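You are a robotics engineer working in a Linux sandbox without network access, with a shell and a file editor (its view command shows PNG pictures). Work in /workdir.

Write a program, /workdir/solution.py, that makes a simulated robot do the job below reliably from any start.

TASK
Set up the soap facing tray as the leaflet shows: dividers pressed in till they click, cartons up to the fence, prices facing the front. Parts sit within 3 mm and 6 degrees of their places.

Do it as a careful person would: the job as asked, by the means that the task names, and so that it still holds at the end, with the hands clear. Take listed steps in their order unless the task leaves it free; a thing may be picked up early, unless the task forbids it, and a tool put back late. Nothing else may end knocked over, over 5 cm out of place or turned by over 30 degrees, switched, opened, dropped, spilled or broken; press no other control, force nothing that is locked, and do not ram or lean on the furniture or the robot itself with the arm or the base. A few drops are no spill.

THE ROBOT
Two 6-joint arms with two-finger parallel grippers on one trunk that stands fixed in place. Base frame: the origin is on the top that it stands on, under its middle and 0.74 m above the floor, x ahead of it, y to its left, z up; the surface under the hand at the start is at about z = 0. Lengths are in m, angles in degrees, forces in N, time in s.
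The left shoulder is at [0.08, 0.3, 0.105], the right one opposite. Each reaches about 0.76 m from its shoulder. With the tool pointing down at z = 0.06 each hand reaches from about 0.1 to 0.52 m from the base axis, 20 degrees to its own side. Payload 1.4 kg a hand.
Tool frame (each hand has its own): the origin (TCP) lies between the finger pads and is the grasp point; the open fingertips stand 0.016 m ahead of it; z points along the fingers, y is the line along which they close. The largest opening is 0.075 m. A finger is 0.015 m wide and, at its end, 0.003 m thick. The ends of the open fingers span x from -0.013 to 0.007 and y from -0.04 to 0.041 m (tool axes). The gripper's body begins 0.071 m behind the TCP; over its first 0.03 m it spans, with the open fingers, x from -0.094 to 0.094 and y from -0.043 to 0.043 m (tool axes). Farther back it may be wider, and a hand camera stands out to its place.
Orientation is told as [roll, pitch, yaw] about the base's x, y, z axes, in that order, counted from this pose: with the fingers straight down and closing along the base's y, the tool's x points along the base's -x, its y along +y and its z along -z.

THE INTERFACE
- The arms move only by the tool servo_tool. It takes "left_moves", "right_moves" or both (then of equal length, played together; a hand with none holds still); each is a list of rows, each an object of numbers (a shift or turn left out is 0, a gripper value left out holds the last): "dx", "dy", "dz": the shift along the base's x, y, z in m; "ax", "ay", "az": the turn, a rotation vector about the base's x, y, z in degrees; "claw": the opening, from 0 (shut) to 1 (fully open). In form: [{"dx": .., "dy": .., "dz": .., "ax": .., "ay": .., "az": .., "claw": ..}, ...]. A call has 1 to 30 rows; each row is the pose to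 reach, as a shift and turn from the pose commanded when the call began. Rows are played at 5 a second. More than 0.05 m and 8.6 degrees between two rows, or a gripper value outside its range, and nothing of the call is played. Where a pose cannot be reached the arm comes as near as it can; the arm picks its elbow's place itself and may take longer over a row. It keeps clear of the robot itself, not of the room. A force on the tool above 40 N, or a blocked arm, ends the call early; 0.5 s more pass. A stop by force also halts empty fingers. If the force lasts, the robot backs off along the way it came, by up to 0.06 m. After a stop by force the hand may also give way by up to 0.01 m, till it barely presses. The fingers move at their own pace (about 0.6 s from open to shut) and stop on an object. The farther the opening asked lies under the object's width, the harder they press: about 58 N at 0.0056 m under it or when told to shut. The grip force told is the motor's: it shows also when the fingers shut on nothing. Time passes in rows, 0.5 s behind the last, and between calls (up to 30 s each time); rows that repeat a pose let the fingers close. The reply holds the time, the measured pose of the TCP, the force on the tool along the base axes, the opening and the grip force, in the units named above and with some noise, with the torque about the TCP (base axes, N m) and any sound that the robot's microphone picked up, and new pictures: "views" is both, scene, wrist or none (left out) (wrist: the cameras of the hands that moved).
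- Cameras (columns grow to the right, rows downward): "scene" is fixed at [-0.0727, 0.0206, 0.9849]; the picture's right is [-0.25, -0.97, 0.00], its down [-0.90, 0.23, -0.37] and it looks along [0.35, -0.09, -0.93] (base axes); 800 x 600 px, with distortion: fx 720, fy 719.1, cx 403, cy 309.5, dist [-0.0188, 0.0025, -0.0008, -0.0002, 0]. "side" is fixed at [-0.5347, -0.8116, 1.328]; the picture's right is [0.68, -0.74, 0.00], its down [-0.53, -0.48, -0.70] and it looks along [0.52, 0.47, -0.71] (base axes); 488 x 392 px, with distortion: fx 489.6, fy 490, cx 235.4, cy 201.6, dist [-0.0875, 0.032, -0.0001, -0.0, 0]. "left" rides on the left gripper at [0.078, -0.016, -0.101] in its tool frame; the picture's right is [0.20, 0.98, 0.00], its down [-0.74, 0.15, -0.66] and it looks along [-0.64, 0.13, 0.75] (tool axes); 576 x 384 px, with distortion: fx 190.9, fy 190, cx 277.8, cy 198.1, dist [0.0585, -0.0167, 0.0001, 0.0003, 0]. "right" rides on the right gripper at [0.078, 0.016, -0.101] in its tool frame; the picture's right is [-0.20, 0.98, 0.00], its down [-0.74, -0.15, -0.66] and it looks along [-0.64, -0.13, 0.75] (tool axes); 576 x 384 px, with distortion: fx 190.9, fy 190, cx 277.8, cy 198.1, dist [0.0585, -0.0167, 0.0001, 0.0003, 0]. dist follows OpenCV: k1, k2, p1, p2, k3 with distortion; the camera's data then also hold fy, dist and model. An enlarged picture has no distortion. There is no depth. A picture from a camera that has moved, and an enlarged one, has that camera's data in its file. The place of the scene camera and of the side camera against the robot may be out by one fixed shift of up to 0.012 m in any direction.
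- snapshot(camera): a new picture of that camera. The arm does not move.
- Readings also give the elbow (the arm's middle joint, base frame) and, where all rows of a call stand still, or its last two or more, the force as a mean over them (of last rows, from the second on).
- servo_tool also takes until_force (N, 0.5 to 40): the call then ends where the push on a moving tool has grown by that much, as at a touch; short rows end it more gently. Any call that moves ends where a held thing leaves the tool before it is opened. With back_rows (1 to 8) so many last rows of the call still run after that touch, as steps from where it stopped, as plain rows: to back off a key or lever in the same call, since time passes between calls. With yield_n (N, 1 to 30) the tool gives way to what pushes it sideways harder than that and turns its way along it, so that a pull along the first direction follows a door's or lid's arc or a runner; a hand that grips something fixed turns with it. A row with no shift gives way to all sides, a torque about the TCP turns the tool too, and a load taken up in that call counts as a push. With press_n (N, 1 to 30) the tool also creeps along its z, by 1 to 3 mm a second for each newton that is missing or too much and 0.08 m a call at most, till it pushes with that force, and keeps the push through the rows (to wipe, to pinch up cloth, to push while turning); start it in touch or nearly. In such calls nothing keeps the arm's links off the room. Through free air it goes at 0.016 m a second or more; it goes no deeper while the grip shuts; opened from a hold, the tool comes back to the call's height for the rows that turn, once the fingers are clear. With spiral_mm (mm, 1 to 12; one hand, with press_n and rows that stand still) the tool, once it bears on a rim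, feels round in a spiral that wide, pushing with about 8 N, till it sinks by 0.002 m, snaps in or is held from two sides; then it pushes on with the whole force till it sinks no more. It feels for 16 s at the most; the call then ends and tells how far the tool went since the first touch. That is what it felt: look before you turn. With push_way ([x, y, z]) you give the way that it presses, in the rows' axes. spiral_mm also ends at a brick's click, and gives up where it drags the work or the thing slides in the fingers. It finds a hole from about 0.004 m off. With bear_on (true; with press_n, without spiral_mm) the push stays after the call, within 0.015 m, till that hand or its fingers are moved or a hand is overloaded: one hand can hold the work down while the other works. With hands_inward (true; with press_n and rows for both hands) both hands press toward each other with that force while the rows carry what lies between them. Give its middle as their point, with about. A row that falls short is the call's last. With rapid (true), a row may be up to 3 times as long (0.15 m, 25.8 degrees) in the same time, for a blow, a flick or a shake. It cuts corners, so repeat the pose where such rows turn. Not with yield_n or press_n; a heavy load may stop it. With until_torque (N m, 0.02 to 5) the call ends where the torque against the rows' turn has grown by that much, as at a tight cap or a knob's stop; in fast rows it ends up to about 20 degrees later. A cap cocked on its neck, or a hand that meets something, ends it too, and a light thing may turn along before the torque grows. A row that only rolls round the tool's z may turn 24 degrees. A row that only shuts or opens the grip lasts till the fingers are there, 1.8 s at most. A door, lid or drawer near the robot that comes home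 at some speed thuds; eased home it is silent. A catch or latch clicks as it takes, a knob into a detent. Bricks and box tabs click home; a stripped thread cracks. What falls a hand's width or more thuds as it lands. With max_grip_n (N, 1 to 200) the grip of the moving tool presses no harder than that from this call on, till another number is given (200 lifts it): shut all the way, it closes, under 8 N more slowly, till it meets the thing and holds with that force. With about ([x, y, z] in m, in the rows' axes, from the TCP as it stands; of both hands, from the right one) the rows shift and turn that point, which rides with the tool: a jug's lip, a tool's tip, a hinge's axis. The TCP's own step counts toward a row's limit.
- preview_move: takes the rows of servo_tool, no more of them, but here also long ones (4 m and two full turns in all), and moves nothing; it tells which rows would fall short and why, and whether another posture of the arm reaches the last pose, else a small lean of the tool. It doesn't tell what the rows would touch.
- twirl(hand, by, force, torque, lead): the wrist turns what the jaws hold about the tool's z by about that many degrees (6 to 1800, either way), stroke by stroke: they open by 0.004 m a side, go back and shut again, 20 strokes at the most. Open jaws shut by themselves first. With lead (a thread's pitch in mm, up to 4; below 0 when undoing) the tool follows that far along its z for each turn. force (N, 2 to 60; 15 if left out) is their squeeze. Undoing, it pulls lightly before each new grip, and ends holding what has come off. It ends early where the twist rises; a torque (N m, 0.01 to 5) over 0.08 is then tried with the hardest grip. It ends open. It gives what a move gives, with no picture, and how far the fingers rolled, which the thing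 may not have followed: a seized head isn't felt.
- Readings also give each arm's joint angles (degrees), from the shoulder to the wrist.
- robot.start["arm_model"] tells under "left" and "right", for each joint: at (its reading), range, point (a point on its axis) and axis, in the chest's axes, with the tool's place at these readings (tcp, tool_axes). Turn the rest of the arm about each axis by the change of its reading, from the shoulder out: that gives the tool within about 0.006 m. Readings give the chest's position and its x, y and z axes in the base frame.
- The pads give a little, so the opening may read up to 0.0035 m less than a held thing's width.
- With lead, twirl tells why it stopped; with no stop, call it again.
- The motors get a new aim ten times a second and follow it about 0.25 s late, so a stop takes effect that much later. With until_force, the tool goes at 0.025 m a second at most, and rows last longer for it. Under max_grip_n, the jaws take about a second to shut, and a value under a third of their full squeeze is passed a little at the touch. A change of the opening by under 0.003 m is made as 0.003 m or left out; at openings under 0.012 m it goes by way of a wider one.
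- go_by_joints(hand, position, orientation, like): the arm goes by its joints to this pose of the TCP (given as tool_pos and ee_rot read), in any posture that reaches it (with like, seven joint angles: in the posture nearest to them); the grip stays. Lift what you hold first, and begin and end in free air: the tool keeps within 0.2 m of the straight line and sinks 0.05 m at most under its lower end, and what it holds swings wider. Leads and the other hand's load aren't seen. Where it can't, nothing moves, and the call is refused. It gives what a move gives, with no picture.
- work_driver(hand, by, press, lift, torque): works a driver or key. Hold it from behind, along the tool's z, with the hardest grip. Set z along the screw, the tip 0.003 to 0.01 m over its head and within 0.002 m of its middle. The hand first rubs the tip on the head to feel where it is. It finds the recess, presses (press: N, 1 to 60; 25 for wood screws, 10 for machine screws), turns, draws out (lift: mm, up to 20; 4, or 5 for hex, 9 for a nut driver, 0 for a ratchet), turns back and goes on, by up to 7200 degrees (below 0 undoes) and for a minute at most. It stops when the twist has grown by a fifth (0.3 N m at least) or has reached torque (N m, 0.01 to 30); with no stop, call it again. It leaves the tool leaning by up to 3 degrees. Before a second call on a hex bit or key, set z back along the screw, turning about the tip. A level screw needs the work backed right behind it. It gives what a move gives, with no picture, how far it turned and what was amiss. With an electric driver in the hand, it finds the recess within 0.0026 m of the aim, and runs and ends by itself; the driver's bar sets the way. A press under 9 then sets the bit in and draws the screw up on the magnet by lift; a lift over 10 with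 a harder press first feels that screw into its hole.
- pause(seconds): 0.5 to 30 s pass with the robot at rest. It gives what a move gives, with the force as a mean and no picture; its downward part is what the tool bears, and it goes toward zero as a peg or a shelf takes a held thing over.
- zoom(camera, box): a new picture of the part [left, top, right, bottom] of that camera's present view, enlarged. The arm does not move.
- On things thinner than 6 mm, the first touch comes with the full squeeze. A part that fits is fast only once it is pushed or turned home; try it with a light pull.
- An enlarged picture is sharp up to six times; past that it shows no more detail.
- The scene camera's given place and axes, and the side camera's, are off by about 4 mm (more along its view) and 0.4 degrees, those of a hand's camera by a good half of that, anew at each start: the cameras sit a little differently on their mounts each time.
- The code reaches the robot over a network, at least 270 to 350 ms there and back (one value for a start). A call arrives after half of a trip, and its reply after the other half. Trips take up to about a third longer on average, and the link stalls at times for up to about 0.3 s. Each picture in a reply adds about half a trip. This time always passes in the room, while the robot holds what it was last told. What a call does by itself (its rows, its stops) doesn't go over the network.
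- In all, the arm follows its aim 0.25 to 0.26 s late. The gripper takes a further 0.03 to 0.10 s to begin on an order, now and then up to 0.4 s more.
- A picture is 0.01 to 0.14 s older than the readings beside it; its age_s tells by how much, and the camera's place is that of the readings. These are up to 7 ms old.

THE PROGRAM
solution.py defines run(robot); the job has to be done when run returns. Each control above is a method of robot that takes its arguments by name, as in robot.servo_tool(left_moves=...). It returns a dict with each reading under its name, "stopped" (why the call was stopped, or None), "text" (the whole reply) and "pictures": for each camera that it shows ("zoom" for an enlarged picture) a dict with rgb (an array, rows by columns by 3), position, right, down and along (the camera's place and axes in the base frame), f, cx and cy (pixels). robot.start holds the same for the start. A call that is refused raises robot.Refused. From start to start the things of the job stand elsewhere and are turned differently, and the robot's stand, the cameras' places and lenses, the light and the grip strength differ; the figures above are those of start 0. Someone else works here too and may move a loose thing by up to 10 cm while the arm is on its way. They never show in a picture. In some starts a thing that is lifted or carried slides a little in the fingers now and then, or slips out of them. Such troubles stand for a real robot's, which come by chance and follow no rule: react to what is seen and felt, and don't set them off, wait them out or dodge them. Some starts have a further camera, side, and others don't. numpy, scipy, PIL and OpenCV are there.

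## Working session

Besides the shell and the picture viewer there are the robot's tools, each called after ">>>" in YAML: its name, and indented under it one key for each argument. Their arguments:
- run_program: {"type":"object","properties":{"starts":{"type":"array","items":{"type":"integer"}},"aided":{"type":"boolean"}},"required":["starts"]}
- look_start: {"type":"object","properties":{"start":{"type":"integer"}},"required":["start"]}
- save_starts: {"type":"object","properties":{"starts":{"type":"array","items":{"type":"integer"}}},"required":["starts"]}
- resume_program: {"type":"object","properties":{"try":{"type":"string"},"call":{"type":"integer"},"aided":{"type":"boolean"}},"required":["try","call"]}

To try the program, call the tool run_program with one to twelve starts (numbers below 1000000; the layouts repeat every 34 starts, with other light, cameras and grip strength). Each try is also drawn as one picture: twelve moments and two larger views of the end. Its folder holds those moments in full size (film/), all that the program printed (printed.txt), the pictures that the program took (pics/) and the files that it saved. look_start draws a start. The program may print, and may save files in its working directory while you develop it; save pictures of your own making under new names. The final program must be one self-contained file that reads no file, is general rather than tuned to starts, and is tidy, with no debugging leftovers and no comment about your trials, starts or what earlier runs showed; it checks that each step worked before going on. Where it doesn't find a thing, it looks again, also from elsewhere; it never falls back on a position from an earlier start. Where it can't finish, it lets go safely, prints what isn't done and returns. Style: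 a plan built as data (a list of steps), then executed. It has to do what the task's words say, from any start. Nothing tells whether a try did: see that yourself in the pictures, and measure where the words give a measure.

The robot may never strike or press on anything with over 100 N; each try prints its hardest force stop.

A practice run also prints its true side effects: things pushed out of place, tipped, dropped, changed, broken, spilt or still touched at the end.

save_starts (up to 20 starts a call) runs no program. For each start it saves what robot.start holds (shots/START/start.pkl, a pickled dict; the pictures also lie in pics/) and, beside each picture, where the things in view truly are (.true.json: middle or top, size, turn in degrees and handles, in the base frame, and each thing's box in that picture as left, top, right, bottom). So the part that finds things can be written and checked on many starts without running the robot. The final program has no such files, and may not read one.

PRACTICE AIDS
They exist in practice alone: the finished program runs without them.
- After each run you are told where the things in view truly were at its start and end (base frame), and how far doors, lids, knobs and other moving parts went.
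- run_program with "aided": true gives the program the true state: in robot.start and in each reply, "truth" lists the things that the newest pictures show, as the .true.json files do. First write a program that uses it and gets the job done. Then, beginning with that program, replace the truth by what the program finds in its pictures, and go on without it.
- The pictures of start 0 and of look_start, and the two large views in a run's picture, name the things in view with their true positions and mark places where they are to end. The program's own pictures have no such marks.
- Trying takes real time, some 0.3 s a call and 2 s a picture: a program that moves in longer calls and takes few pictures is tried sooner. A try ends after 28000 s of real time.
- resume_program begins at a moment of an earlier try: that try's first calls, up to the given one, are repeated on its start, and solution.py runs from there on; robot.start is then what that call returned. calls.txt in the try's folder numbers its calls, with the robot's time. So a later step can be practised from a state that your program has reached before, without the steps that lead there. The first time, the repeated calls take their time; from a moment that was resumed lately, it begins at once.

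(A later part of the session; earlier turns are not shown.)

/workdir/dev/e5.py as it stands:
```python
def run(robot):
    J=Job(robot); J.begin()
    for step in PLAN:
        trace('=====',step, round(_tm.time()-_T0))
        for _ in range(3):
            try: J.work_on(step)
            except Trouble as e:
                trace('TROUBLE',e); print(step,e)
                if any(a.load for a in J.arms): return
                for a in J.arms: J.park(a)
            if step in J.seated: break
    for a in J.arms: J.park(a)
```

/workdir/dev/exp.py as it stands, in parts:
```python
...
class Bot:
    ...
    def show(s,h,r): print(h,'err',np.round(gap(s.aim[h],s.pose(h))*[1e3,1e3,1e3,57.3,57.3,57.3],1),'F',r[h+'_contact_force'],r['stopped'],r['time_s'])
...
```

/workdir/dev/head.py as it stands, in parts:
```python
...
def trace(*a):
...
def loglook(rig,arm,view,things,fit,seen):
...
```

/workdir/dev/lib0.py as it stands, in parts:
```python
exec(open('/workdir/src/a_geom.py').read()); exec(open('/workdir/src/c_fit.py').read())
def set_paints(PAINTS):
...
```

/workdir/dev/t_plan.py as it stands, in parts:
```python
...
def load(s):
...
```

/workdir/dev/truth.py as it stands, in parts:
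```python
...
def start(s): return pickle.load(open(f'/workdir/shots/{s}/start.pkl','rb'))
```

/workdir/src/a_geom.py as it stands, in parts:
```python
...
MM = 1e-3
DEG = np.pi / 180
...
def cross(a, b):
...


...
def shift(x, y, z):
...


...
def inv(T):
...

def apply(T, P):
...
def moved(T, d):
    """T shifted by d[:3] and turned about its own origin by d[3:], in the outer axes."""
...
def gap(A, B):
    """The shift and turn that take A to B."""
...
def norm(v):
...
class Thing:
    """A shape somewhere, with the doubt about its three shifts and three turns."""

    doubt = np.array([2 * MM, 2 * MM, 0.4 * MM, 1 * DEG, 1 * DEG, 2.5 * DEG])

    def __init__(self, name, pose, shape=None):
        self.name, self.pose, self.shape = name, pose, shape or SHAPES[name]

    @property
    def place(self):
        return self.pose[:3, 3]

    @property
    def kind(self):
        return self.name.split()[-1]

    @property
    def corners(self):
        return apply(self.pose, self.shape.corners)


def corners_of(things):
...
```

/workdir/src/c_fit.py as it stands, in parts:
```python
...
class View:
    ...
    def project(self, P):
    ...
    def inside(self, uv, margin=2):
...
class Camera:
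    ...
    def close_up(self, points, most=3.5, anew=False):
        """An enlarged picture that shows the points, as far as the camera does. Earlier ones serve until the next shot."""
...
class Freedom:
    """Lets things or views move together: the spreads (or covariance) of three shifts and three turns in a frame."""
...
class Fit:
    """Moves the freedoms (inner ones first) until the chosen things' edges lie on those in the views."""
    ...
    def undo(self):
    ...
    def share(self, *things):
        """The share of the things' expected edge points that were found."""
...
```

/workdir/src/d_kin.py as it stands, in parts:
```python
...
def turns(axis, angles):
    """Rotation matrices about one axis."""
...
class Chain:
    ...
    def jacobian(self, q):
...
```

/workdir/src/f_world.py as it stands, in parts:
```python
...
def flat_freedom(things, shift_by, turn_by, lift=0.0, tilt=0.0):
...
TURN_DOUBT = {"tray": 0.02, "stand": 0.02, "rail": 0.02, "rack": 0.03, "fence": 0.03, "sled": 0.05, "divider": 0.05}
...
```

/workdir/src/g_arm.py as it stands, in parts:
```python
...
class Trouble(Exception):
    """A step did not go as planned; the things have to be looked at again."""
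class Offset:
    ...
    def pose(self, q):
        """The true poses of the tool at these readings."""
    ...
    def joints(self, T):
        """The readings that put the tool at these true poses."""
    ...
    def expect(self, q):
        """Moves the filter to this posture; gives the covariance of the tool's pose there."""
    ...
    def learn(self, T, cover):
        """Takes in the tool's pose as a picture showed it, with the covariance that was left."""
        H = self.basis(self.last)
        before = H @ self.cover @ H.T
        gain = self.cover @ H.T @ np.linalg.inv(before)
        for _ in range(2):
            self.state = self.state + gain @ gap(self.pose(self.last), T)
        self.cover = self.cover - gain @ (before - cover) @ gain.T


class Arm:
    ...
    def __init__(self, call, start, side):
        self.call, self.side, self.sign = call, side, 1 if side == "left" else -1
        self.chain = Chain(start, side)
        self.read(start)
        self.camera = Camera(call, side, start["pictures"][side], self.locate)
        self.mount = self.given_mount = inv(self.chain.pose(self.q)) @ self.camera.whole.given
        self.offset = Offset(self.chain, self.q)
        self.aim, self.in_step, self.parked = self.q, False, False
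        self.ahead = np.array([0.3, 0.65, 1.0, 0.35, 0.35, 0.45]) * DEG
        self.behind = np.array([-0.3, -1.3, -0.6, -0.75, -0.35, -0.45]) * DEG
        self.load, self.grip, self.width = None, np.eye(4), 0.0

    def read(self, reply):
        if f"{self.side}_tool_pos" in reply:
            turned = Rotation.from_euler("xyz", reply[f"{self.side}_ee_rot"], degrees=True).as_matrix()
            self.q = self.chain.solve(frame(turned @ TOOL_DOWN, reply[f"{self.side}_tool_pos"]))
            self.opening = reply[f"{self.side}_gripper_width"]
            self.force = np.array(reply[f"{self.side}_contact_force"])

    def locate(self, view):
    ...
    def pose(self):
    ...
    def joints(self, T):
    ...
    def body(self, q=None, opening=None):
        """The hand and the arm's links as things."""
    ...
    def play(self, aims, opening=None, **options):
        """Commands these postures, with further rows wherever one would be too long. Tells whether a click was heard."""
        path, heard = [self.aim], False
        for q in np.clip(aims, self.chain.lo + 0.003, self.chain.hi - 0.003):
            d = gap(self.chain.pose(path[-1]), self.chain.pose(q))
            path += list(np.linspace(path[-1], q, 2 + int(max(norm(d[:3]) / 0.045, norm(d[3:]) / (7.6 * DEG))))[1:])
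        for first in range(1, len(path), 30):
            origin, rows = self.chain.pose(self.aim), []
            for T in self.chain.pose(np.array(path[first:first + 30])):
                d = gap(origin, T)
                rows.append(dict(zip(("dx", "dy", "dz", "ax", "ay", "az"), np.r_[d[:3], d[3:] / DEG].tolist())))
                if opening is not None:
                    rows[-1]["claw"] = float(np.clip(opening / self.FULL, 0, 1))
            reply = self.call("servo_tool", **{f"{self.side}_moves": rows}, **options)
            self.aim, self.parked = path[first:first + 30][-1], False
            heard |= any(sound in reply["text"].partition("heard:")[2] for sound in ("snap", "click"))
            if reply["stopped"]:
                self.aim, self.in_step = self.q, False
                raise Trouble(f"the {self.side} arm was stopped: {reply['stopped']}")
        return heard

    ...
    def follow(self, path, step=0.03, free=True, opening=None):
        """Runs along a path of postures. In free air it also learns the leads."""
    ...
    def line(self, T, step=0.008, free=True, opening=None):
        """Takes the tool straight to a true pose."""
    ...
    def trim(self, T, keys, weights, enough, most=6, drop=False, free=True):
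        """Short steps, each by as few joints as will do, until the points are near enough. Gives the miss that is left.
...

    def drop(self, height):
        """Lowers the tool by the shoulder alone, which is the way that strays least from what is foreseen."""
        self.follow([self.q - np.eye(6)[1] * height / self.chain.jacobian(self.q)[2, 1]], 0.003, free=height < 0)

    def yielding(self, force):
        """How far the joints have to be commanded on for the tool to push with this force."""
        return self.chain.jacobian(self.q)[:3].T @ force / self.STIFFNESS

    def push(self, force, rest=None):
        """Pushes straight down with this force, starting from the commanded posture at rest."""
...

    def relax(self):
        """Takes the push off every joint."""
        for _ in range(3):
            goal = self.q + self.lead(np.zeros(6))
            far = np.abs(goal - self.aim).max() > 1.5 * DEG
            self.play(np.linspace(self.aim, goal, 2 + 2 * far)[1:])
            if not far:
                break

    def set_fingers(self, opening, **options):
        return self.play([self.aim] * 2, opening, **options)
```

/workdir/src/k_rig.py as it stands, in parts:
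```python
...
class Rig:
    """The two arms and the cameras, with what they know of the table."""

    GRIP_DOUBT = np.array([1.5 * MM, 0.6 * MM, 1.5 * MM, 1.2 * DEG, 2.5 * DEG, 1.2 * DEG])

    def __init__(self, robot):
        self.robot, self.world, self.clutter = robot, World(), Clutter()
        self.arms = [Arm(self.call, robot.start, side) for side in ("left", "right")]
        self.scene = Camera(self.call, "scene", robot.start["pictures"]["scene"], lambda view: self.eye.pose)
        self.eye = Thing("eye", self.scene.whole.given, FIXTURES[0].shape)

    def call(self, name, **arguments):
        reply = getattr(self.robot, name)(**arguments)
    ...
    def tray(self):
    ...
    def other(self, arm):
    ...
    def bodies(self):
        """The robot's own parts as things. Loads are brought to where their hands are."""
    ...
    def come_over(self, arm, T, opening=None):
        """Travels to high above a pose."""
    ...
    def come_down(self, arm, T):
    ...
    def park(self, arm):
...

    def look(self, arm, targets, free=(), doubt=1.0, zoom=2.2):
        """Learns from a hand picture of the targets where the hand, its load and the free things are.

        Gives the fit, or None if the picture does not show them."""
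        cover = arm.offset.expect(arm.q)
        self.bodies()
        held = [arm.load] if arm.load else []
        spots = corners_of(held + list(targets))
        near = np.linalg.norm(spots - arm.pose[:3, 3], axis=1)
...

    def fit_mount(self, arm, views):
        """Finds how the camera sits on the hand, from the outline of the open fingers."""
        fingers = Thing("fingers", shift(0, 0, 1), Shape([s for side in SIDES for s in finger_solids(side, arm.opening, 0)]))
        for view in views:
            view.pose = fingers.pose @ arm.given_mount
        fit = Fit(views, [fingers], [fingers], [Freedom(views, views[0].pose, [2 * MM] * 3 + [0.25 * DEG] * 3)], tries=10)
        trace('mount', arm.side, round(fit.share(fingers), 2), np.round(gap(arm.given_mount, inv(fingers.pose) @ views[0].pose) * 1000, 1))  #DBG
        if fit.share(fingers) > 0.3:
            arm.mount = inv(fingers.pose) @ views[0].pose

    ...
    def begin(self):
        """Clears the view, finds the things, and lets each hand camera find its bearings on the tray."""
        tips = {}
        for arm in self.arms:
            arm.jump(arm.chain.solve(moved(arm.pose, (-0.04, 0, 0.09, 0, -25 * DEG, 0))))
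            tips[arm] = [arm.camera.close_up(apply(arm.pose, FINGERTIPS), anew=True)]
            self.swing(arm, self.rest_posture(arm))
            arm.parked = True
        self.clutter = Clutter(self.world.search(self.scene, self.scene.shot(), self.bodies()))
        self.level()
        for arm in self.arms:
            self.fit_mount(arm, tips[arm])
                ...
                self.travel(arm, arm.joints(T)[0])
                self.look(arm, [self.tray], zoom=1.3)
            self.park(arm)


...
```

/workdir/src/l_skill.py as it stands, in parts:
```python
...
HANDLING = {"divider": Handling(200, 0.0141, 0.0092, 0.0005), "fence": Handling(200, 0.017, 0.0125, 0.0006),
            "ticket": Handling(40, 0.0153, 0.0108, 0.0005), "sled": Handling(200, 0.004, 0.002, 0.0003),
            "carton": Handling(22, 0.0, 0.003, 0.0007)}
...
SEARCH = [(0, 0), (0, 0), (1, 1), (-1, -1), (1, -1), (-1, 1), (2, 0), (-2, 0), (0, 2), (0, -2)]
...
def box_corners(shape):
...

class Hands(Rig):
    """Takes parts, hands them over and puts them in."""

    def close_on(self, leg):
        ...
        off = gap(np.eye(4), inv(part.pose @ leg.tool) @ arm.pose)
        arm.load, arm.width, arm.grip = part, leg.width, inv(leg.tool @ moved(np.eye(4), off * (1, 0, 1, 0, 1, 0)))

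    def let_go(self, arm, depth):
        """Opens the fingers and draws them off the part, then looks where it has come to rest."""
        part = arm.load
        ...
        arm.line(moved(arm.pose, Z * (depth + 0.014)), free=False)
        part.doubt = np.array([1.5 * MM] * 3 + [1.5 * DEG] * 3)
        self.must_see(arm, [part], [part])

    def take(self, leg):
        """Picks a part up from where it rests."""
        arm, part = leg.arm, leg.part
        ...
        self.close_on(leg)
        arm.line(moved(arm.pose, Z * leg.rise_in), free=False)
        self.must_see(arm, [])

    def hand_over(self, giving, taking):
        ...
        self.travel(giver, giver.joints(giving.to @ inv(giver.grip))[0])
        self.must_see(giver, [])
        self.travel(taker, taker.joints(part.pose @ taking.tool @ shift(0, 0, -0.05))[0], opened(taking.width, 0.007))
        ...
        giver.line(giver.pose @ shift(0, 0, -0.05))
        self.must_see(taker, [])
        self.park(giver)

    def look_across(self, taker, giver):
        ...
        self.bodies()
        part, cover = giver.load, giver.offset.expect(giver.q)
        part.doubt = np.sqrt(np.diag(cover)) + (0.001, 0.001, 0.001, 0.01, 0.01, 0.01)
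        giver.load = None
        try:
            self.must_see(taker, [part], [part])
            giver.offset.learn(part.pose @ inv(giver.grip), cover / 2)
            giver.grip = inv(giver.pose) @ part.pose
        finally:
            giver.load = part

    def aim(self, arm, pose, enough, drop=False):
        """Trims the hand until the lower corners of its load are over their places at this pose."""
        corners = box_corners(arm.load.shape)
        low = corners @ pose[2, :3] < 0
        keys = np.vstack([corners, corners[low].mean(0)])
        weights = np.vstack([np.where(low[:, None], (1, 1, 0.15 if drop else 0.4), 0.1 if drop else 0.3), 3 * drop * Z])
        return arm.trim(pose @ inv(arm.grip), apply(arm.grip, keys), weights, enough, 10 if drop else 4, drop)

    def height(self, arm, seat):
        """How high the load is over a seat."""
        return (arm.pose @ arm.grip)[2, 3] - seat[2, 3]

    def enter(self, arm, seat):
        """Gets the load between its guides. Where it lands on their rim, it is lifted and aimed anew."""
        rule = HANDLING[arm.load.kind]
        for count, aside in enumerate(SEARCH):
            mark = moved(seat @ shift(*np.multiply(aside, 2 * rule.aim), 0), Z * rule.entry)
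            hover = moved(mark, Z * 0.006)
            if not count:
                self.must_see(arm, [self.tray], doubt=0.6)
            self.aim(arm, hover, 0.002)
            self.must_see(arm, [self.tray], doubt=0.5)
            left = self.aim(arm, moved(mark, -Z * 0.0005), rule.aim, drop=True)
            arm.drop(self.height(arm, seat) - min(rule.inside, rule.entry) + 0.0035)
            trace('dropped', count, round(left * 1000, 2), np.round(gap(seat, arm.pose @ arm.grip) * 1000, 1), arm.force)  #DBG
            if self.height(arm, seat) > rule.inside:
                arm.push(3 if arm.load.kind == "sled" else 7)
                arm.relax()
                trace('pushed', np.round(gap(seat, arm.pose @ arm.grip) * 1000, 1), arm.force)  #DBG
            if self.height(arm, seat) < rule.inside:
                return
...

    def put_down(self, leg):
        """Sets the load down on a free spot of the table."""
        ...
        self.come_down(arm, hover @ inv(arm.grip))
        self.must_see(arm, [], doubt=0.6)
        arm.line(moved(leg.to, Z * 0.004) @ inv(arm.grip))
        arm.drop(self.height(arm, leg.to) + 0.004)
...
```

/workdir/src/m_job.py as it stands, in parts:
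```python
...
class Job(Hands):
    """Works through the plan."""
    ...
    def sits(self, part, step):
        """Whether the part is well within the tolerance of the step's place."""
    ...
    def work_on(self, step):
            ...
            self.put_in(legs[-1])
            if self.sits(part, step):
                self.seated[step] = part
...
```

```bash
cd /workdir; python - <<'E'
p='src/a_geom.py'; s=open(p).read()
s=s.replace('''    """A shape somewhere, with the doubt about its three shifts and three turns."""

    doubt = np.array([2 * MM, 2 * MM, 0.4 * MM, 1 * DEG, 1 * DEG, 2.5 * DEG])
''','''    """A shape somewhere."""
''')
open(p,'w').write(s)

p='src/g_arm.py'; s=open(p).read()
s=s.replace('''        self.load, self.grip, self.width = None, np.eye(4), 0.0
''','''        self.load, self.width, self.clicked = None, 0.0, False
        self.grip = self.first_grip = np.eye(4)
''')
s=s.replace('''            self.force = np.array(reply[f"{self.side}_contact_force"])
''','''            self.force, self.torque = (np.array(reply[f"{self.side}_{name}"]) for name in ("contact_force", "torque"))
''')
s=s.replace('''Tells whether a click was heard."""
        path, heard = [self.aim], False''','''"""
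        path = [self.aim]''').replace('would be too long. """','would be too long."""')
s=s.replace('''            heard |= any(sound in reply["text"].partition("heard:")[2] for sound in ("snap", "click"))
''','''            self.clicked |= any(sound in reply["text"].partition("heard:")[2] for sound in ("snap", "click"))
''').replace('''{reply['stopped']}")
        return heard''','''{reply['stopped']}")''')
a=s.index("    def yielding(self"); b=s.index("    def relax(self")
s=s[:a]+'''    def push(self, force, torque=(0, 0, 0), rest=None):
        """Pushes straight down, with a torque about the tool's point, by commanding the joints on from where they rest."""
        goal = (self.aim if rest is None else rest) + self.chain.jacobian(self.q).T @ np.r_[-Z * force, torque] / self.STIFFNESS
        self.play([*np.linspace(self.aim, goal, 4)[1:], goal])

'''+s[b:]
s=s.replace("        return self.play([self.aim] * 2, opening, **options)","        self.play([self.aim] * 2, opening, **options)")
s=s.replace('''    def drop(self, height):
        """Lowers the tool by the shoulder alone, which is the way that strays least from what is foreseen."""
        self.follow([self.q - np.eye(6)[1] * height / self.chain.jacobian(self.q)[2, 1]], 0.003, free=height < 0)
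''','''    def dropped(self, q, height):
        """The posture with the tool lower by the shoulder alone, which is the way that strays least from what is foreseen."""
        return q - np.eye(6)[1] * height / self.chain.jacobian(q)[2, 1]

    def drop(self, height):
        self.follow([self.dropped(self.q, height)], 0.003, free=height < 0)

    def over(self, T, height):
        """The pose from which a drop by that height ends at pose T."""
        return self.offset.pose(self.dropped(self.joints(T)[0], -height))
''')
open(p,'w').write(s)

p='src/k_rig.py'; s=open(p).read()
s=s.replace('''    GRIP_DOUBT = np.array([1.5 * MM, 0.6 * MM, 1.5 * MM, 1.2 * DEG, 2.5 * DEG, 1.2 * DEG])
''','''    GRIP_DOUBT = np.array([0.6 * MM, 0.4 * MM, 0.5 * MM, 0.4 * DEG, 0.4 * DEG, 0.4 * DEG])
    SLIP_DOUBT = np.array([4 * MM, 0.3 * MM, 4 * MM, 0.3 * DEG, 6 * DEG, 0.3 * DEG])
''')
a=s.index("    def look(self"); b=s.index("    def fit_mount(self")
s=s[:a]+'''    def look(self, arm, target=None, doubt=None, zoom=2.2):
        """Learns from a hand picture where the hand and its load are; and the target, if its place has a doubt.

        Tells whether the picture shows the load and the target."""
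        cover, grip = arm.offset.expect(arm.q), arm.grip
        self.bodies()
        held, targets = [arm.load] * bool(arm.load), [target] * bool(target)
        spots = corners_of(held + targets)
        near = np.linalg.norm(spots - arm.pose[:3, 3], axis=1)
        spots = spots[near < near.min() + 0.11]
        view = arm.camera.close_up(np.vstack([spots + d for d in (-0.008, 0.008)]), zoom, anew=True)
        arm.grip = arm.first_grip
        hand = self.bodies()[2 * self.arms.index(arm)]
        things = self.world.things + [hand] + self.other(arm).body()
        marks = [t for t in self.world.things if t not in (*held, target, self.other(arm).load) and t.name != "leaflet"
                 and view.inside(view.project(t.corners)[0]).mean() > (0.1 if t.name == "tray" else 0.3)]
        marks = sorted(marks, key=lambda t: (t.name != "tray", norm(t.place - hand.place)))[:4]
        freedoms = [flat_freedom([t], 1.2 * MM, 0.5 * TURN_DOUBT.get(t.kind, 0.05), 0.3 * MM) for t in marks if t.name != "tray"]
        freedoms += [Freedom(targets, shift(*target.place), doubt)] if doubt is not None else []
        freedoms += [Freedom(held, hand.pose, self.GRIP_DOUBT)] if held else []
        freedoms += [Freedom([view, hand] + held, shift(*hand.place), cover)]
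        fit = Fit([view], things, marks + targets + held, freedoms, tries=10)
        shares = [fit.share(t) for t in targets] + [self.check_grip(arm, view, things, hand, fit.share(t)) for t in held]
        loglook(self, arm, view, things, fit, min(shares) > 0.4)  #DBG
        if min(shares) <= 0.4:
            fit.undo()
            arm.grip = grip
            return False
        for t in marks:
            t.pose = fit.before.get(t, t.pose)
        arm.offset.learn(hand.pose, fit.doubt(freedoms[-1]))
        if held:
            arm.grip = inv(hand.pose) @ arm.load.pose
        return True

    def check_grip(self, arm, view, things, hand, share):
        """Takes a new grip for true if the load has clearly slid in the fingers. Gives the share of its edges that show."""
        fit = Fit([view], things, [arm.load], [Freedom([arm.load], hand.pose, self.SLIP_DOUBT)], tries=12)
        trace('   slip?', round(share, 2), round(fit.share(arm.load), 2), np.round(fit.freedoms[0].change * (1e3, 1e3, 1e3, 57, 57, 57), 1))  #DBG
        if fit.share(arm.load) < max(share + 0.15, 0.45):
            fit.undo()
            return share
        trace('SLID')  #DBG
        arm.first_grip = inv(hand.pose) @ arm.load.pose
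        return fit.share(arm.load)

    def must_see(self, arm, target=None, doubt=None):
        """Looks, and once more with a wider view and wider doubts if it has to."""
        if not (self.look(arm, target, doubt) or self.look(arm, target, None if doubt is None else 10 * doubt, zoom=1.4)):
            raise Trouble(f"the {arm.side} camera does not show the {(arm.load or target).name} where it should be")

'''+s[b:]
s=s.replace("self.look(arm, [self.tray], zoom=1.3)","self.look(arm, self.tray, zoom=1.3)")
open(p,'w').write(s)

p='src/l_skill.py'; s=open(p).read()
s=s.replace('''class Hands(Rig):''','''def resting_doubt(part, by=2 * MM):
    """The covariance of a part's shifts and turns where it rests. A plate in a slot can also lean."""
    cover = np.diag(np.square([by, by, 0.3 * MM, 0.2 * DEG, 0.2 * DEG, by / 0.045]))
    if part.kind in ("divider", "fence"):
        length = part.pose[:3, np.argmax(part.shape.hi)]
        cover[3:, 3:] += np.outer(length, length) * (1.5 * DEG) ** 2
    return cover


class Hands(Rig):''')
s=s.replace('''        arm.load, arm.width, arm.grip = part, leg.width, inv(leg.tool @ moved(np.eye(4), off * (1, 0, 1, 0, 1, 0)))
''','''        arm.load, arm.width = part, leg.width
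        arm.grip = arm.first_grip = inv(leg.tool @ moved(np.eye(4), off * (1, 0, 1, 0, 1, 0)))
''')
s=s.replace('''        part.doubt = np.array([1.5 * MM] * 3 + [1.5 * DEG] * 3)
        self.must_see(arm, [part], [part])
''','''        self.must_see(arm, part, np.diag(np.square([1.2 * MM] * 3 + [1.5 * DEG] * 3)))
''')
s=s.replace('''        self.must_see(arm, [part], [part])
        self.come_down(arm, moved(part.pose @ leg.tool, Z * hover))
        self.must_see(arm, [part], [part], 0.6)
''','''        self.must_see(arm, part, resting_doubt(part))
        self.come_down(arm, moved(part.pose @ leg.tool, Z * hover))
        self.must_see(arm, part, resting_doubt(part, 1 * MM))
''')
s=s.replace('''        arm.line(moved(arm.pose, Z * leg.rise_in), free=False)
        self.must_see(arm, [])
''','''        arm.line(moved(arm.pose, Z * leg.rise_in), free=False)
''')
s=s.replace("self.must_see(giver, [])","self.must_see(giver)").replace("self.must_see(taker, [])","self.must_see(taker)")
a=s.index("        part, cover = giver.load"); b=s.index("    def put_down(self")
s=s[:a]+'''        part, cover = giver.load, giver.offset.expect(giver.q)
        giver.load = None
        try:
            self.must_see(taker, part, cover + np.diag(self.GRIP_DOUBT ** 2))
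            giver.offset.learn(part.pose @ inv(giver.grip), cover / 2)
            giver.grip = inv(giver.pose) @ part.pose
        finally:
            giver.load = part

    def square(self, arm, tool, enough):
        """Trims the hand towards a pose, with most care for the tilt of its load."""
        middle = apply(tool, arm.grip[:3, 3])
        keys = apply(inv(tool), middle + 0.06 * np.array([X, -X, Y, -Y]))
        arm.trim(tool, keys, np.tile((0.6, 0.6, 1), (4, 1)), enough, 4)

    def aim(self, arm, pose, enough):
        """Trims the hand until a drop will bring the lower corners of its load to their places at this pose."""
        corners = box_corners(arm.load.shape)
        corners = corners[corners @ pose[2, :3] < 0]
        keys = np.vstack([corners, corners.mean(0), corners.mean(0) + 0.04 * pose[2, :3]])
        weights = np.array([(1, 1, 0)] * 4 + [(0, 0, 3), (0.25, 0.25, 0)])
        return arm.trim(pose @ inv(arm.grip), apply(arm.grip, keys), weights, enough, 8, drop=True)

    def height(self, arm, seat):
        """How high the load is over a seat."""
        return (arm.pose @ arm.grip)[2, 3] - seat[2, 3]

    def enter(self, arm, seat):
        """Gets the load between its guides. Where it lands on their rim, it is lifted and aimed anew."""
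        rule = HANDLING[arm.load.kind]
        for count, aside in enumerate(SEARCH):
            mark = moved(seat @ shift(*np.multiply(aside, 2 * rule.aim), 0), Z * max(rule.entry - 0.001, 0))
            if not count:
                arm.line(arm.over(mark @ inv(arm.grip), 0.008))
            self.must_see(arm, self.tray)
            self.square(arm, arm.over(mark @ inv(arm.grip), 0.007), 0.0012)
            left = self.aim(arm, mark, rule.aim)
            arm.drop(self.height(arm, seat) - min(rule.inside, rule.entry) + 0.0035)
            trace('dropped', count, round(left * 1000, 2), np.round(gap(seat, arm.pose @ arm.grip) * 1000, 1), arm.force)  #DBG
            if self.height(arm, seat) > rule.inside:
                arm.push(3 if arm.load.kind == "sled" else 7)
                arm.relax()
                trace('pushed', np.round(gap(seat, arm.pose @ arm.grip) * 1000, 1), arm.force)  #DBG
            if self.height(arm, seat) < rule.inside:
                return
            arm.drop(self.height(arm, mark) - 0.007)
        raise Trouble(f"the {arm.load.name} does not go between its guides")

    def press(self, arm):
        """Pushes the load down harder and harder until it clicks, each time with less of the torque that was felt."""
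        rest, lever, torque = arm.aim, arm.pose[:3, :3] @ arm.grip[:3, 3], np.zeros(3)
        for force in (17, 20, 22, 24, 26, 28, 30):
            arm.push(force, torque - cross(lever, Z * force), rest)
            felt = (arm.torque - cross(lever, arm.force)) * (1, 1, 0)
            trace('press', force, np.round(torque, 2), arm.force, np.round(felt, 2), np.round(arm.pose[:3, 3] * 1000, 1))  #DBG
            if arm.clicked:
                return
            torque = np.clip(torque + 1.3 * felt, -2, 2)

    def put_in(self, leg):
        """Brings the load down into its seat on the tray and lets go."""
        arm, part, seat = leg.arm, leg.part, leg.to
        rule = HANDLING[part.kind]
        behind = self.tray.pose[:3, 1] * (0.004 if part.kind == "carton" else 0)
        high = moved(seat, Z * (leg.rise_out + 0.004) + behind)
        self.park(self.other(arm))
        self.come_over(arm, high @ inv(arm.grip))
        self.must_see(arm, self.tray)
        self.come_down(arm, high @ inv(arm.grip))
        if part.kind == "carton":
            self.square(arm, high @ inv(arm.grip), 0.0012)
            arm.line(moved(seat, Z * 0.008 + behind) @ inv(arm.grip))
        arm.clicked = False
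        self.enter(arm, seat)
        if rule.entry > 0.01:
            arm.line(arm.over(seat @ inv(arm.grip), 0.003), free=False)
            if part.kind == "ticket":
                self.aim(arm, seat, 0.001)
            arm.drop(self.height(arm, seat) + 0.003)
            trace('down', np.round(gap(seat, arm.pose @ arm.grip) * 1000, 1), arm.force)  #DBG
        if part.kind == "divider":
            self.press(arm)
        self.let_go(arm, leg.depth)
        trace('RESULT', part.name, arm.clicked, np.round(gap(seat, part.pose) * 1000, 1))  #DBG

'''+s[b:]
s=s.replace("        self.must_see(arm, [])\n        self.come_down","        self.must_see(arm)\n        self.come_down").replace("        self.must_see(arm, [], doubt=0.6)\n        arm.line(moved(leg.to, Z * 0.004) @ inv(arm.grip))","        self.must_see(arm)\n        arm.line(arm.over(leg.to @ inv(arm.grip), 0.005))")
open(p,'w').write(s)

p='src/m_job.py'; s=open(p).read()
s=s.replace("            if self.sits(part, step):","            if self.sits(part, step) and (part.kind != \"divider\" or legs[-1].arm.clicked):")
open(p,'w').write(s)
E
cat >> dev/head.py <<'E'
_ARMKEYS='q aim mount ahead behind opening parked in_step width grip first_grip clicked force torque'.split()
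def save_state(J):
    _os.makedirs('states',exist_ok=True)
    if not _os.path.exists('states/start.pkl'): _pk.dump(dict(J.robot.start),open('states/start.pkl','wb'))
    T=J.world.things; ix=lambda t: T.index(t) if t in T else None
    _pk.dump(dict(things=[(t.name,t.pose) for t in T],eye=J.eye.pose,clutter=(J.clutter.height.astype(np.float32),J.clutter.away),seated={k:ix(v) for k,v in J.seated.items()},
        arms=[dict({k:getattr(a,k) for k in _ARMKEYS},load=ix(a.load),offset=(a.offset.state,a.offset.cover,a.offset.last)) for a in J.arms]),open(f'states/{_N[0]}.pkl','wb'))
class _Shim:
    def __init__(self,robot,start): self.__dict__.update(robot=robot,start=start)
    def __getattr__(self,k): return getattr(self.robot,k)
def load_state(robot,run,call):
    d=f'/workdir/runs/{run}/states'; S=_pk.load(open(f'{d}/{call}.pkl','rb')); J=Job(_Shim(robot,_pk.load(open(f'{d}/start.pkl','rb'))))
    T=J.world.things=[Thing(*t) for t in S['things']]; J.eye.pose=S['eye']; J.clutter.height,J.clutter.away=S['clutter']; J.seated={k:T[v] for k,v in S['seated'].items() if v is not None}
    for a,D in zip(J.arms,S['arms']):
        for k in _ARMKEYS: setattr(a,k,D[k])
        a.load=None if D['load'] is None else T[D['load']]; a.offset.state,a.offset.cover,a.offset.last=D['offset']
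    _N[0]=call
    return J
E
python - <<'E'
p='/workdir/dev/e5.py'; s=open(p).read()
s=s.replace("            try: J.work_on(step)","            save_state(J)\n            try: J.work_on(step)").replace("range(3)","range(2)")
open(p,'w').write(s)
E
./build.sh dev/e5.py; (top -b -d 20 -n 20 -w 150 | grep -A6 'PID USER' > /tmp/top.txt &)
```

```text
(no output)
```

>>> run_program:
  starts: [0,8]
  aided: true

```text
start 0: the program ran to its end; ended at 1254 s after 687 calls; force stops 0; side effects: none; picture: runs/014_start0/film.png
truly, at the start (base frame, m): facing tray base middle [0.383, -0.022, 0.016], turned -91.0 degrees; pull sled middle [0.429, 0.36, 0.027], turned -77.0 degrees; pull sled middle [0.397, 0.243, 0.027], turned -88.0 degrees; pull sled middle [0.356, 0.18, 0.027], turned 91.0 degrees; front fence middle [0.5, -0.031, 0.023], turned -99.0 degrees; pink price ticket middle [0.212, 0.026, 0.005], turned -92.0 degrees; pink soap carton middle [0.244, -0.172, 0.036], turned -153.0 degrees; pink soap carton middle [0.528, -0.235, 0.036], turned -23.0 degrees; green price ticket middle [0.184, -0.068, 0.005], turned 47.0 degrees; green soap carton middle [0.398, -0.339, 0.036], turned -81.0 degrees; green soap carton middle [0.347, -0.214, 0.036], turned 16.0 degrees; yellow price ticket middle [0.173, 0.12, 0.005], turned 104.0 degrees; yellow soap carton middle [0.245, -0.304, 0.036], turned 74.0 degrees; yellow soap carton middle [0.443, -0.232, 0.036], turned -61.0 degrees; lane divider middle [0.223, 0.325, 0.033], turned -96.0 degrees; lane divider middle [0.219, 0.286, 0.033], turned -96.0 degrees
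truly, at the end (base frame, m): facing tray base middle [0.383, -0.022, 0.016], turned -91.0 degrees; pull sled middle [0.361, -0.021, 0.037], turned -92.0 degrees; pull sled middle [0.363, 0.048, 0.037], turned -92.0 degrees; pull sled middle [0.362, -0.092, 0.037], turned -91.0 degrees; front fence middle [0.334, -0.021, 0.028], turned -91.0 degrees; pink price ticket middle [0.335, 0.049, 0.04], turned -91.0 degrees; pink soap carton middle [0.355, 0.048, 0.05], turned -92.0 degrees; pink soap carton middle [0.388, 0.049, 0.05], turned -92.0 degrees; green price ticket middle [0.334, -0.024, 0.04], turned -91.0 degrees; green soap carton middle [0.355, -0.022, 0.05], turned -91.0 degrees; green soap carton middle [0.385, -0.023, 0.05], turned -91.0 degrees; yellow price ticket middle [0.332, -0.092, 0.04], turned -91.0 degrees; yellow soap carton middle [0.352, -0.091, 0.05], turned 89.0 degrees; yellow soap carton middle [0.383, -0.091, 0.05], turned -91.0 degrees; lane divider middle [0.223, 0.326, 0.033], turned -96.0 degrees; lane divider middle [0.219, 0.286, 0.033], turned -96.0 degrees
('divider', (35, 3.4, 33)) no hand can take the divider to its place
('divider', (35, 3.4, 33)) no hand can take the divider to its place
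('divider', (105, 3.4, 33)) no hand can take the divider to its place
('divider', (105, 3.4, 33)) no hand can take the divider to its place

start 8: the program ran to its end; ended at 814 s after 374 calls; force stops 0; side effects: ft sled2 is still touched; picture: runs/014_start8/film.png
truly, at the start (base frame, m): facing tray base middle [0.398, 0.082, 0.016], turned -89.0 degrees; pull sled middle [0.533, 0.465, 0.027], turned 98.0 degrees; pull sled middle [0.418, 0.375, 0.027], turned -117.0 degrees; pull sled middle [0.453, 0.285, 0.027], turned -93.0 degrees; front fence middle [0.505, 0.073, 0.023], turned -90.0 degrees; pink price ticket middle [0.263, -0.046, 0.005], turned 8.0 degrees; pink soap carton middle [0.292, -0.112, 0.036], turned -43.0 degrees; pink soap carton middle [0.472, -0.118, 0.036], turned -118.0 degrees; green price ticket middle [0.155, 0.136, 0.005], turned 140.0 degrees; green soap carton middle [0.365, -0.226, 0.036], turned -118.0 degrees; green soap carton middle [0.372, -0.098, 0.036], turned 73.0 degrees; yellow price ticket middle [0.237, -0.159, 0.005], turned -88.0 degrees; yellow soap carton middle [0.294, -0.222, 0.036], turned -122.0 degrees; yellow soap carton middle [0.508, -0.235, 0.036], turned -83.0 degrees; lane divider middle [0.263, 0.422, 0.033], turned -121.0 degrees; lane divider middle [0.242, 0.388, 0.033], turned -121.0 degrees
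truly, at the end (base frame, m): facing tray base middle [0.398, 0.082, 0.016], turned -89.0 degrees; pull sled middle [0.533, 0.465, 0.027], turned 98.0 degrees; pull sled middle [0.401, 0.149, 0.064], turned -90.0 degrees; pull sled middle [0.427, 0.134, 0.083], turned -89.0 degrees; front fence middle [0.505, 0.073, 0.023], turned -90.0 degrees; pink price ticket middle [0.263, -0.046, 0.005], turned 8.0 degrees; pink soap carton middle [0.292, -0.112, 0.036], turned -43.0 degrees; pink soap carton middle [0.472, -0.118, 0.036], turned -118.0 degrees; green price ticket middle [0.155, 0.136, 0.005], turned 140.0 degrees; green soap carton middle [0.365, -0.226, 0.036], turned -118.0 degrees; green soap carton middle [0.372, -0.098, 0.036], turned 73.0 degrees; yellow price ticket middle [0.237, -0.159, 0.005], turned -88.0 degrees; yellow soap carton middle [0.294, -0.222, 0.036], turned -122.0 degrees; yellow soap carton middle [0.508, -0.235, 0.036], turned -83.0 degrees; lane divider middle [0.398, 0.187, 0.033], turned -88.0 degrees; lane divider middle [0.399, 0.117, 0.033], turned -88.0 degrees
('sled', (-70, -21, 37)) the sled does not go between its guides
```

```bash
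cd /workdir/runs; sed -n '20,36p' /tmp/top.txt | cut -c1-120; for s in 0 8; do echo "#### $s"; grep -E '=====|RESULT|TROUBLE|dropped|pushed|press|SLID|FAILED|STOP' 014_start$s/trace.txt | cut -c1-150; done
```

```text
    1 root      10 -10   68608  15844   9996 S   0.7   0.4   0:36.05 process_api
  439 root      20   0   27328  21724   5648 S   0.7   0.5   0:49.94 python3.13
 4113 agent     20   0   21200  17508   8780 S   0.4   0.4   0:00.13 python3.13
 4107 agent     20   0   20172  16452   8736 S   0.3   0.4   0:00.15 python3.13
--
  PID USER      PR  NI    VIRT    RES    SHR S  %CPU  %MEM     TIME+ COMMAND
 4112 agent     20   0  647812 270156  54632 S  43.3   6.6   0:15.58 python3.13
 4116 agent     20   0  624208 248864  55852 S  38.9   6.1   0:13.66 python3.13
    1 root      10 -10   67792  15052   9996 S   0.6   0.4   0:36.17 process_api
  439 root      20   0   27328  21724   5648 S   0.6   0.5   0:50.06 python3.13
 1475 root      20   0       0      0      0 I   0.3   0.0   0:18.95 kdamond.0
 4107 agent     20   0   20532  16852   8736 S   0.2   0.4   0:00.19 python3.13
--
  PID USER      PR  NI    VIRT    RES    SHR S  %CPU  %MEM     TIME+ COMMAND
 4116 agent     20   0  625232 249020  55860 S   8.5   6.1   0:15.36 python3.13
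 4112 agent     20   0  647812 271512  55884 S   6.0   6.7   0:16.79 python3.13
  439 root      20   0   27328  21724   5648 S   0.7   0.5   0:50.20 python3.13
#### 0
[35] ===== ('divider', (-105, 3.4, 33)) 69
[52] dropped 0 0.16 [ 0.7 -0.9 13.2  1.6  0.5  1.5] [-4.4  3.3  2.1]
[55] pushed [-0.5 -1.2  6.4  6.6 14.6  0.3] [ 1.1 -2.   0.7]
[58] press 17 [0. 0. 0.] [-3.4  2.2 17. ] [-0.2  -0.84  0.  ] [382.2  85.9  46.5]
[63] RESULT divider True [-1.  -0.  -0.7 -7.8 -2.7  1.3]
[63] ===== ('divider', (-35, 3.4, 33)) 108
[82] dropped 0 0.5 [-0.2  0.8  5.3  8.5 15.7 -1.4] [-0.9  0.7  1. ]
[85] press 17 [0. 0. 0.] [ 1.7 -1.9 18.5] [-0.02 -0.29 -0.  ] [405.6  16.4  43.8]
[86] press 20 [-0.03 -0.37  0.  ] [-1.8  0.8 20. ] [-0.12 -0.5   0.  ] [405.7  16.2  43.6]
[87] press 22 [-0.18 -1.02  0.  ] [-3.4  3.  19.4] [-0.21 -0.52  0.  ] [406.2  16.3  43.3]
[88] press 24 [-0.45 -1.7   0.  ] [-0.8  1.  20.9] [-0.15 -0.34 -0.  ] [406.4  16.1  43.3]
[89] press 26 [-0.65 -2.    0.  ] [-2.6  1.4 21. ] [-0.11 -0.34 -0.  ] [406.8  16.2  43.4]
[90] press 28 [-0.78 -2.    0.  ] [-0.5  0.4 24.3] [-0.12 -0.45 -0.  ] [406.7  16.2  43.2]
[91] press 30 [-0.95 -2.    0.  ] [-0.7  0.9 25.7] [-0.15 -0.59 -0.  ] [406.5  16.4  42.6]
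[96] RESULT divider False [ -0.7   0.   -0.3 -24.7 -17.9  -3.6]
[123] dropped 0 0.96 [ 0.7  0.3  7.9 -6.5  7.7  3.3] [-1.2  0.2  1.8]
[126] press 17 [0. 0. 0.] [-0.4  0.2 19. ] [-0.1 -0.1 -0. ] [379.6  15.6  43. ]
[127] press 20 [-0.13 -0.13  0.  ] [-3.4 -2.6 19.5] [ 0.02 -0.34 -0.  ] [379.5  15.7  42.4]
[128] press 22 [-0.1  -0.57  0.  ] [-2.5 -0.5 22. ] [ 0.14 -0.6  -0.  ] [379.6  15.5  41.3]
[133] RESULT divider True [ -0.1  -0.   -1.1   8.3 -21.4  -1.1]
[133] ===== ('divider', (35, 3.4, 33)) 219
[133] TROUBLE no hand can take the divider to its place
[136] TROUBLE no hand can take the divider to its place
[136] ===== ('divider', (105, 3.4, 33)) 225
[136] TROUBLE no hand can take the divider to its place
[136] TROUBLE no hand can take the divider to its place
[136] ===== ('sled', (-70, -21, 37)) 225
[160] dropped 0 1.23 [ 0.9  0.2  0.2 15.7 10.6 -2.7] [-3.7  2.3 -0.8]
[164] RESULT sled False [  0.8   0.   -0.5 -13.5   4.9 -10.1]
[164] ===== ('sled', (0, -21, 37)) 259
[192] dropped 0 0.56 [ 0.4  0.2  0.4 12.7 13.7  1.1] [-3.5  3.6  0. ]
[196] RESULT sled False [-0.9  0.4  0.6  0.2 -0.3 -5.6]
[196] ===== ('sled', (70, -21, 37)) 302
[245] dropped 0 0.56 [ 1.1 -0.6  1.6 11.3 15.7 -0.7] [-4.3 -1.2  0. ]
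[249] RESULT sled False [ -0.6   0.3   2.5  12.3 -11.9  -0.6]
[249] ===== ('fence', (0, -49.4, 27.5)) 372
[275] dropped 0 0.46 [ 0.6  0.2 15.9 -2.9 -1.9  1.8] [-0.9 -2.   2.3]
[277] pushed [  0.3  -1.1   1.1 -20.5  25.5   0.1] [-5.1 -4.4 -1.6]
[283] RESULT fence False [-0.  -1.6  2.8 40.9 17.7  5. ]
[301] dropped 0 0.5 [  0.1  -2.1  10.9 -11.9  14.1   2.2] [-1.2 -2.   0.8]
[308] RESULT fence False [-0.3 -1.7  6.5 38.5 18.8  1. ]
[308] ===== ('pink ticket', (-70, -49.4, 40)) 445
[349] dropped 0 0.34 [ 0.8  0.2  8.3 -3.8  3.8  0.8] [-1.9  0.1  1.4]
[355] RESULT pink ticket False [ 0.2 -0.2 -1.7 -1.9 13.8 -3.9]
[355] ===== ('green ticket', (0, -49.4, 40)) 517
[400] dropped 0 0.16 [ 0.8  0.2 15.9  4.9  0.8  5.6] [-3.5 -3.9  1.7]
[403] pushed [ 0.3 -1.1 16.9 -0.4  2.4  4.3] [-2.9 -3.1 -1.7]
[417] dropped 1 1.08 [-0.6 -0.1 11.1 -5.  11.  -0.5] [-0.8 -0.2  1.9]
[420] pushed [ -0.7  -2.4   0.6 -28.   28.   -2.4] [-2.7 -2.5 -2.6]
[427] RESULT green ticket False [  1.    2.   -1.7   5.4  -7.5 -17.1]
[445] dropped 0 0.13 [ -0.8  -0.4   8.7 -10.2  13.5  -0.7] [-3.3 -3.3  0.2]
[452] RESULT green ticket False [  0.6  -0.7  -3.   11.5 -12.4 -13.5]
[452] ===== ('yellow ticket', (70, -49.4, 40)) 631
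[483] SLID
[496] dropped 0 0.25 [-0.7 -0.5  8.8 -3.8 14.2  1.6] [-0.8 -1.7  0.3]
[502] RESULT yellow ticket False [-0.3 -2.  -1.7 16.4 13.3 11.2]
[519] dropped 0 0.32 [ -0.4  -1.1   7.1 -14.3  10.7  -3.3] [-2.8 -2.3 -0.7]
[526] RESULT yellow ticket False [ 0.1  0.7 -1.5 11.9  3.5  4.4]
[526] ===== ('pink carton', (-70, -27.8, 50)) 734
[553] dropped 0 0.34 [ 0.2  1.  -1.2 11.   3.   5.5] [-3.8  2.7 -0.3]
[557] RESULT pink carton False [  0.5  -0.2  -1.   -6.9 -15.1  -5.7]
[557] ===== ('green carton', (0, -27.8, 50)) 770
[581] dropped 0 0.47 [-0.4 -0.6 -1.3 -4.3  0.3 -5. ] [-3.6 -4.9 -2.1]
[585] RESULT green carton False [ 0.4 -0.1 -0.6 -0.  -2.3 13.7]
[585] ===== ('yellow carton', (70, -27.8, 50)) 801
[604] dropped 0 0.51 [-0.5  0.4 -1.4 -0.4  4.2 -6.9] [-0.8 -1.4  1.4]
[608] RESULT yellow carton False [-1.2  1.  -0.1  6.6  2.1  4.8]
[608] ===== ('pink carton', (-70, 3.2, 50)) 826
[630] dropped 0 0.66 [ 0.8 -0.1 -0.9 12.1  2.2 -7.5] [-3.4 -4.2  0.1]
[634] RESULT pink carton False [  0.9   0.9  -1.3  -3.8   3.  -17.2]
[634] ===== ('green carton', (0, 3.2, 50)) 856
[655] dropped 0 0.67 [-0.3 -1.6 -1.1  4.2 -9.3  1.3] [-4.5 -3.8 -1.3]
[659] RESULT green carton False [ -0.8  -0.4  -0.7  13.2 -26.1  -0.4]
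[659] ===== ('yellow carton', (70, 3.2, 50)) 887
[682] dropped 0 0.35 [ 0.1 -0.3 -1.2 10.6  0.8 -3.2] [-2.8 -3.  -0.8]
[686] RESULT yellow carton False [-0.6  0.8 -1.3 -8.6 10.1  0.2]
#### 8
[32] ===== ('divider', (-105, 3.4, 33)) 62
[55] dropped 0 0.22 [-0.7  0.3  6.  -1.  16.7  0.7] [-2.6  0.8 -0.7]
[58] press 17 [0. 0. 0.] [-0.8  0.3 18.5] [ 0.08  0.17 -0.  ] [391.5 198.   43.4]
[63] RESULT divider True [ -0.6   0.   -0.9  -7.2 -10.3  -0.1]
[63] ===== ('divider', (-35, 3.4, 33)) 103
[82] dropped 0 0.37 [-1.2 -1.4  8.7 10.6  9.1 -2.5] [-0.9  0.8  1.1]
[85] press 17 [0. 0. 0.] [-5.4  2.6 16.2] [-0.26 -0.7   0.  ] [391.5 126.2  44.3]
[90] RESULT divider True [ -1.1  -0.3  -0.8 -20.8  -7.3  -1.4]
[90] ===== ('divider', (35, 3.4, 33)) 144
[107] dropped 0 0.19 [ 0.8  0.4  6.4  7.7 13.9  2.8] [-2.3  1.  -0.6]
[110] press 17 [0. 0. 0.] [-1.6  1.9 17.6] [ 0.13  0.4  -0.  ] [394.1  57.9  42.3]
[115] RESULT divider True [ -0.2   0.2  -1.4  -5.9 -14.9   2.2]
[115] ===== ('divider', (105, 3.4, 33)) 188
[129] SLID
[142] dropped 0 0.4 [ 0.6 -1.4  9.9 15.7 -3.5 -1.2] [-2.4  2.   1.5]
[145] pushed [-0.3 -1.5  1.4 26.9  6.9 -6.1] [-0.6  0.8 -1.3]
[148] press 17 [0. 0. 0.] [-6.3  5.6 17. ] [-0.14 -0.37  0.  ] [395.  -12.7  43.2]
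[149] press 20 [-0.19 -0.48  0.  ] [-4.8  3.4 17.5] [-0.01 -0.09 -0.  ] [395.1 -12.8  42.8]
[150] press 22 [-0.2  -0.59  0.  ] [-1.3 -0.9 23.2] [ 0.06 -0.12 -0.  ] [395.1 -12.9  42.4]
[151] press 24 [-0.12 -0.74  0.  ] [-3.   0.4 23.8] [-0.28 -0.45 -0.  ] [393.9 -12.3  40.3]
[156] RESULT divider True [ -1.   -0.2  -0.5 -19.9 -12.9   0.4]
[156] ===== ('sled', (-70, -21, 37)) 245
[178] dropped 0 0.29 [ 0.2 -0.4  0.5  4.3 10.8 -2.6] [-2.4  1.6  0.7]
[182] RESULT sled False [  2.6  -0.4  -0.6 -15.1  -7.    6.8]
[199] SLID
[212] dropped 0 2.2 [ 25.3  -4.   48.2  -1.8 -52.4  -1.3] [-2.5  1.9 18.2]
[215] pushed [ 27.1  -3.1  52.3  -0.1 -59.3   0.8] [-5.8  3.  -3. ]
[230] dropped 1 2.53 [ 22.5  -7.7  47.6  36.9 -93.3   8.8] [-1.9  1.9 19.1]
[233] pushed [ 24.3  -8.1  51.6  40.2 -98.6   9.9] [-9.1  3.5 -3.9]
[248] dropped 2 2.14 [ 22.4  -8.1  48.1  54.1 -90.6   6.2] [-4.2  1.5 16.5]
[251] pushed [  27.3   -7.4   53.8   53.8 -104.4    8.2] [-7.   3.1 -1.9]
[262] dropped 3 1.11 [ 19.9  -8.5  47.7  67.  -96.8  10.6] [-2.1  2.3 19.7]
[265] pushed [ 19.9  -7.   53.4  70.2 -95.3   9.9] [-4.   3.2 -2.7]
[280] dropped 4 2.62 [ 23.4 -10.2  48.4  42.6 -79.5   9.3] [-2.4  1.1 18.3]
[283] pushed [ 25.7  -9.8  52.5  45.7 -90.    8.7] [-4.7  2.3 -2.9]
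[298] dropped 5 2.17 [ 26.8  -8.5  48.3  61.2 -74.3  11.3] [-2.6  1.5 18.6]
[301] pushed [ 29.4  -8.9  52.1  62.8 -81.2  11.8] [-3.5  2.2 -1. ]
[303] SLID
[316] dropped 6 2.19 [ 23.5  -6.3  49.3  -3.9 -47.7  12. ] [-3.8  1.5 17.7]
[319] pushed [ 27.9  -8.7  54.2  -3.8 -58.1  10.1] [-0.8  0.7  1.1]
[334] dropped 7 1.96 [ 23.   -7.2  49.1  44.4 -63.6   9.8] [-4.6  1.5 18. ]
[337] pushed [ 25.8  -8.   57.9  42.8 -77.4  11.1] [-1.   0.2  0. ]
[352] dropped 8 2.47 [ 24.1  -9.   48.1  54.5 -93.2  14.9] [-3.6  2.5 18.5]
[355] pushed [  27.2   -9.8   54.9   54.5 -101.9   16.8] [-5.4  2.5 -2.5]
[370] dropped 9 3.99 [ 29.2 -11.7  48.   68.2 -53.2   8.3] [-3.6  1.8 17.6]
[373] pushed [ 35.6 -13.5  54.6  69.7 -65.2  10.9] [ 0.9 -0.3  1.3]
[374] TROUBLE the sled does not go between its guides
```

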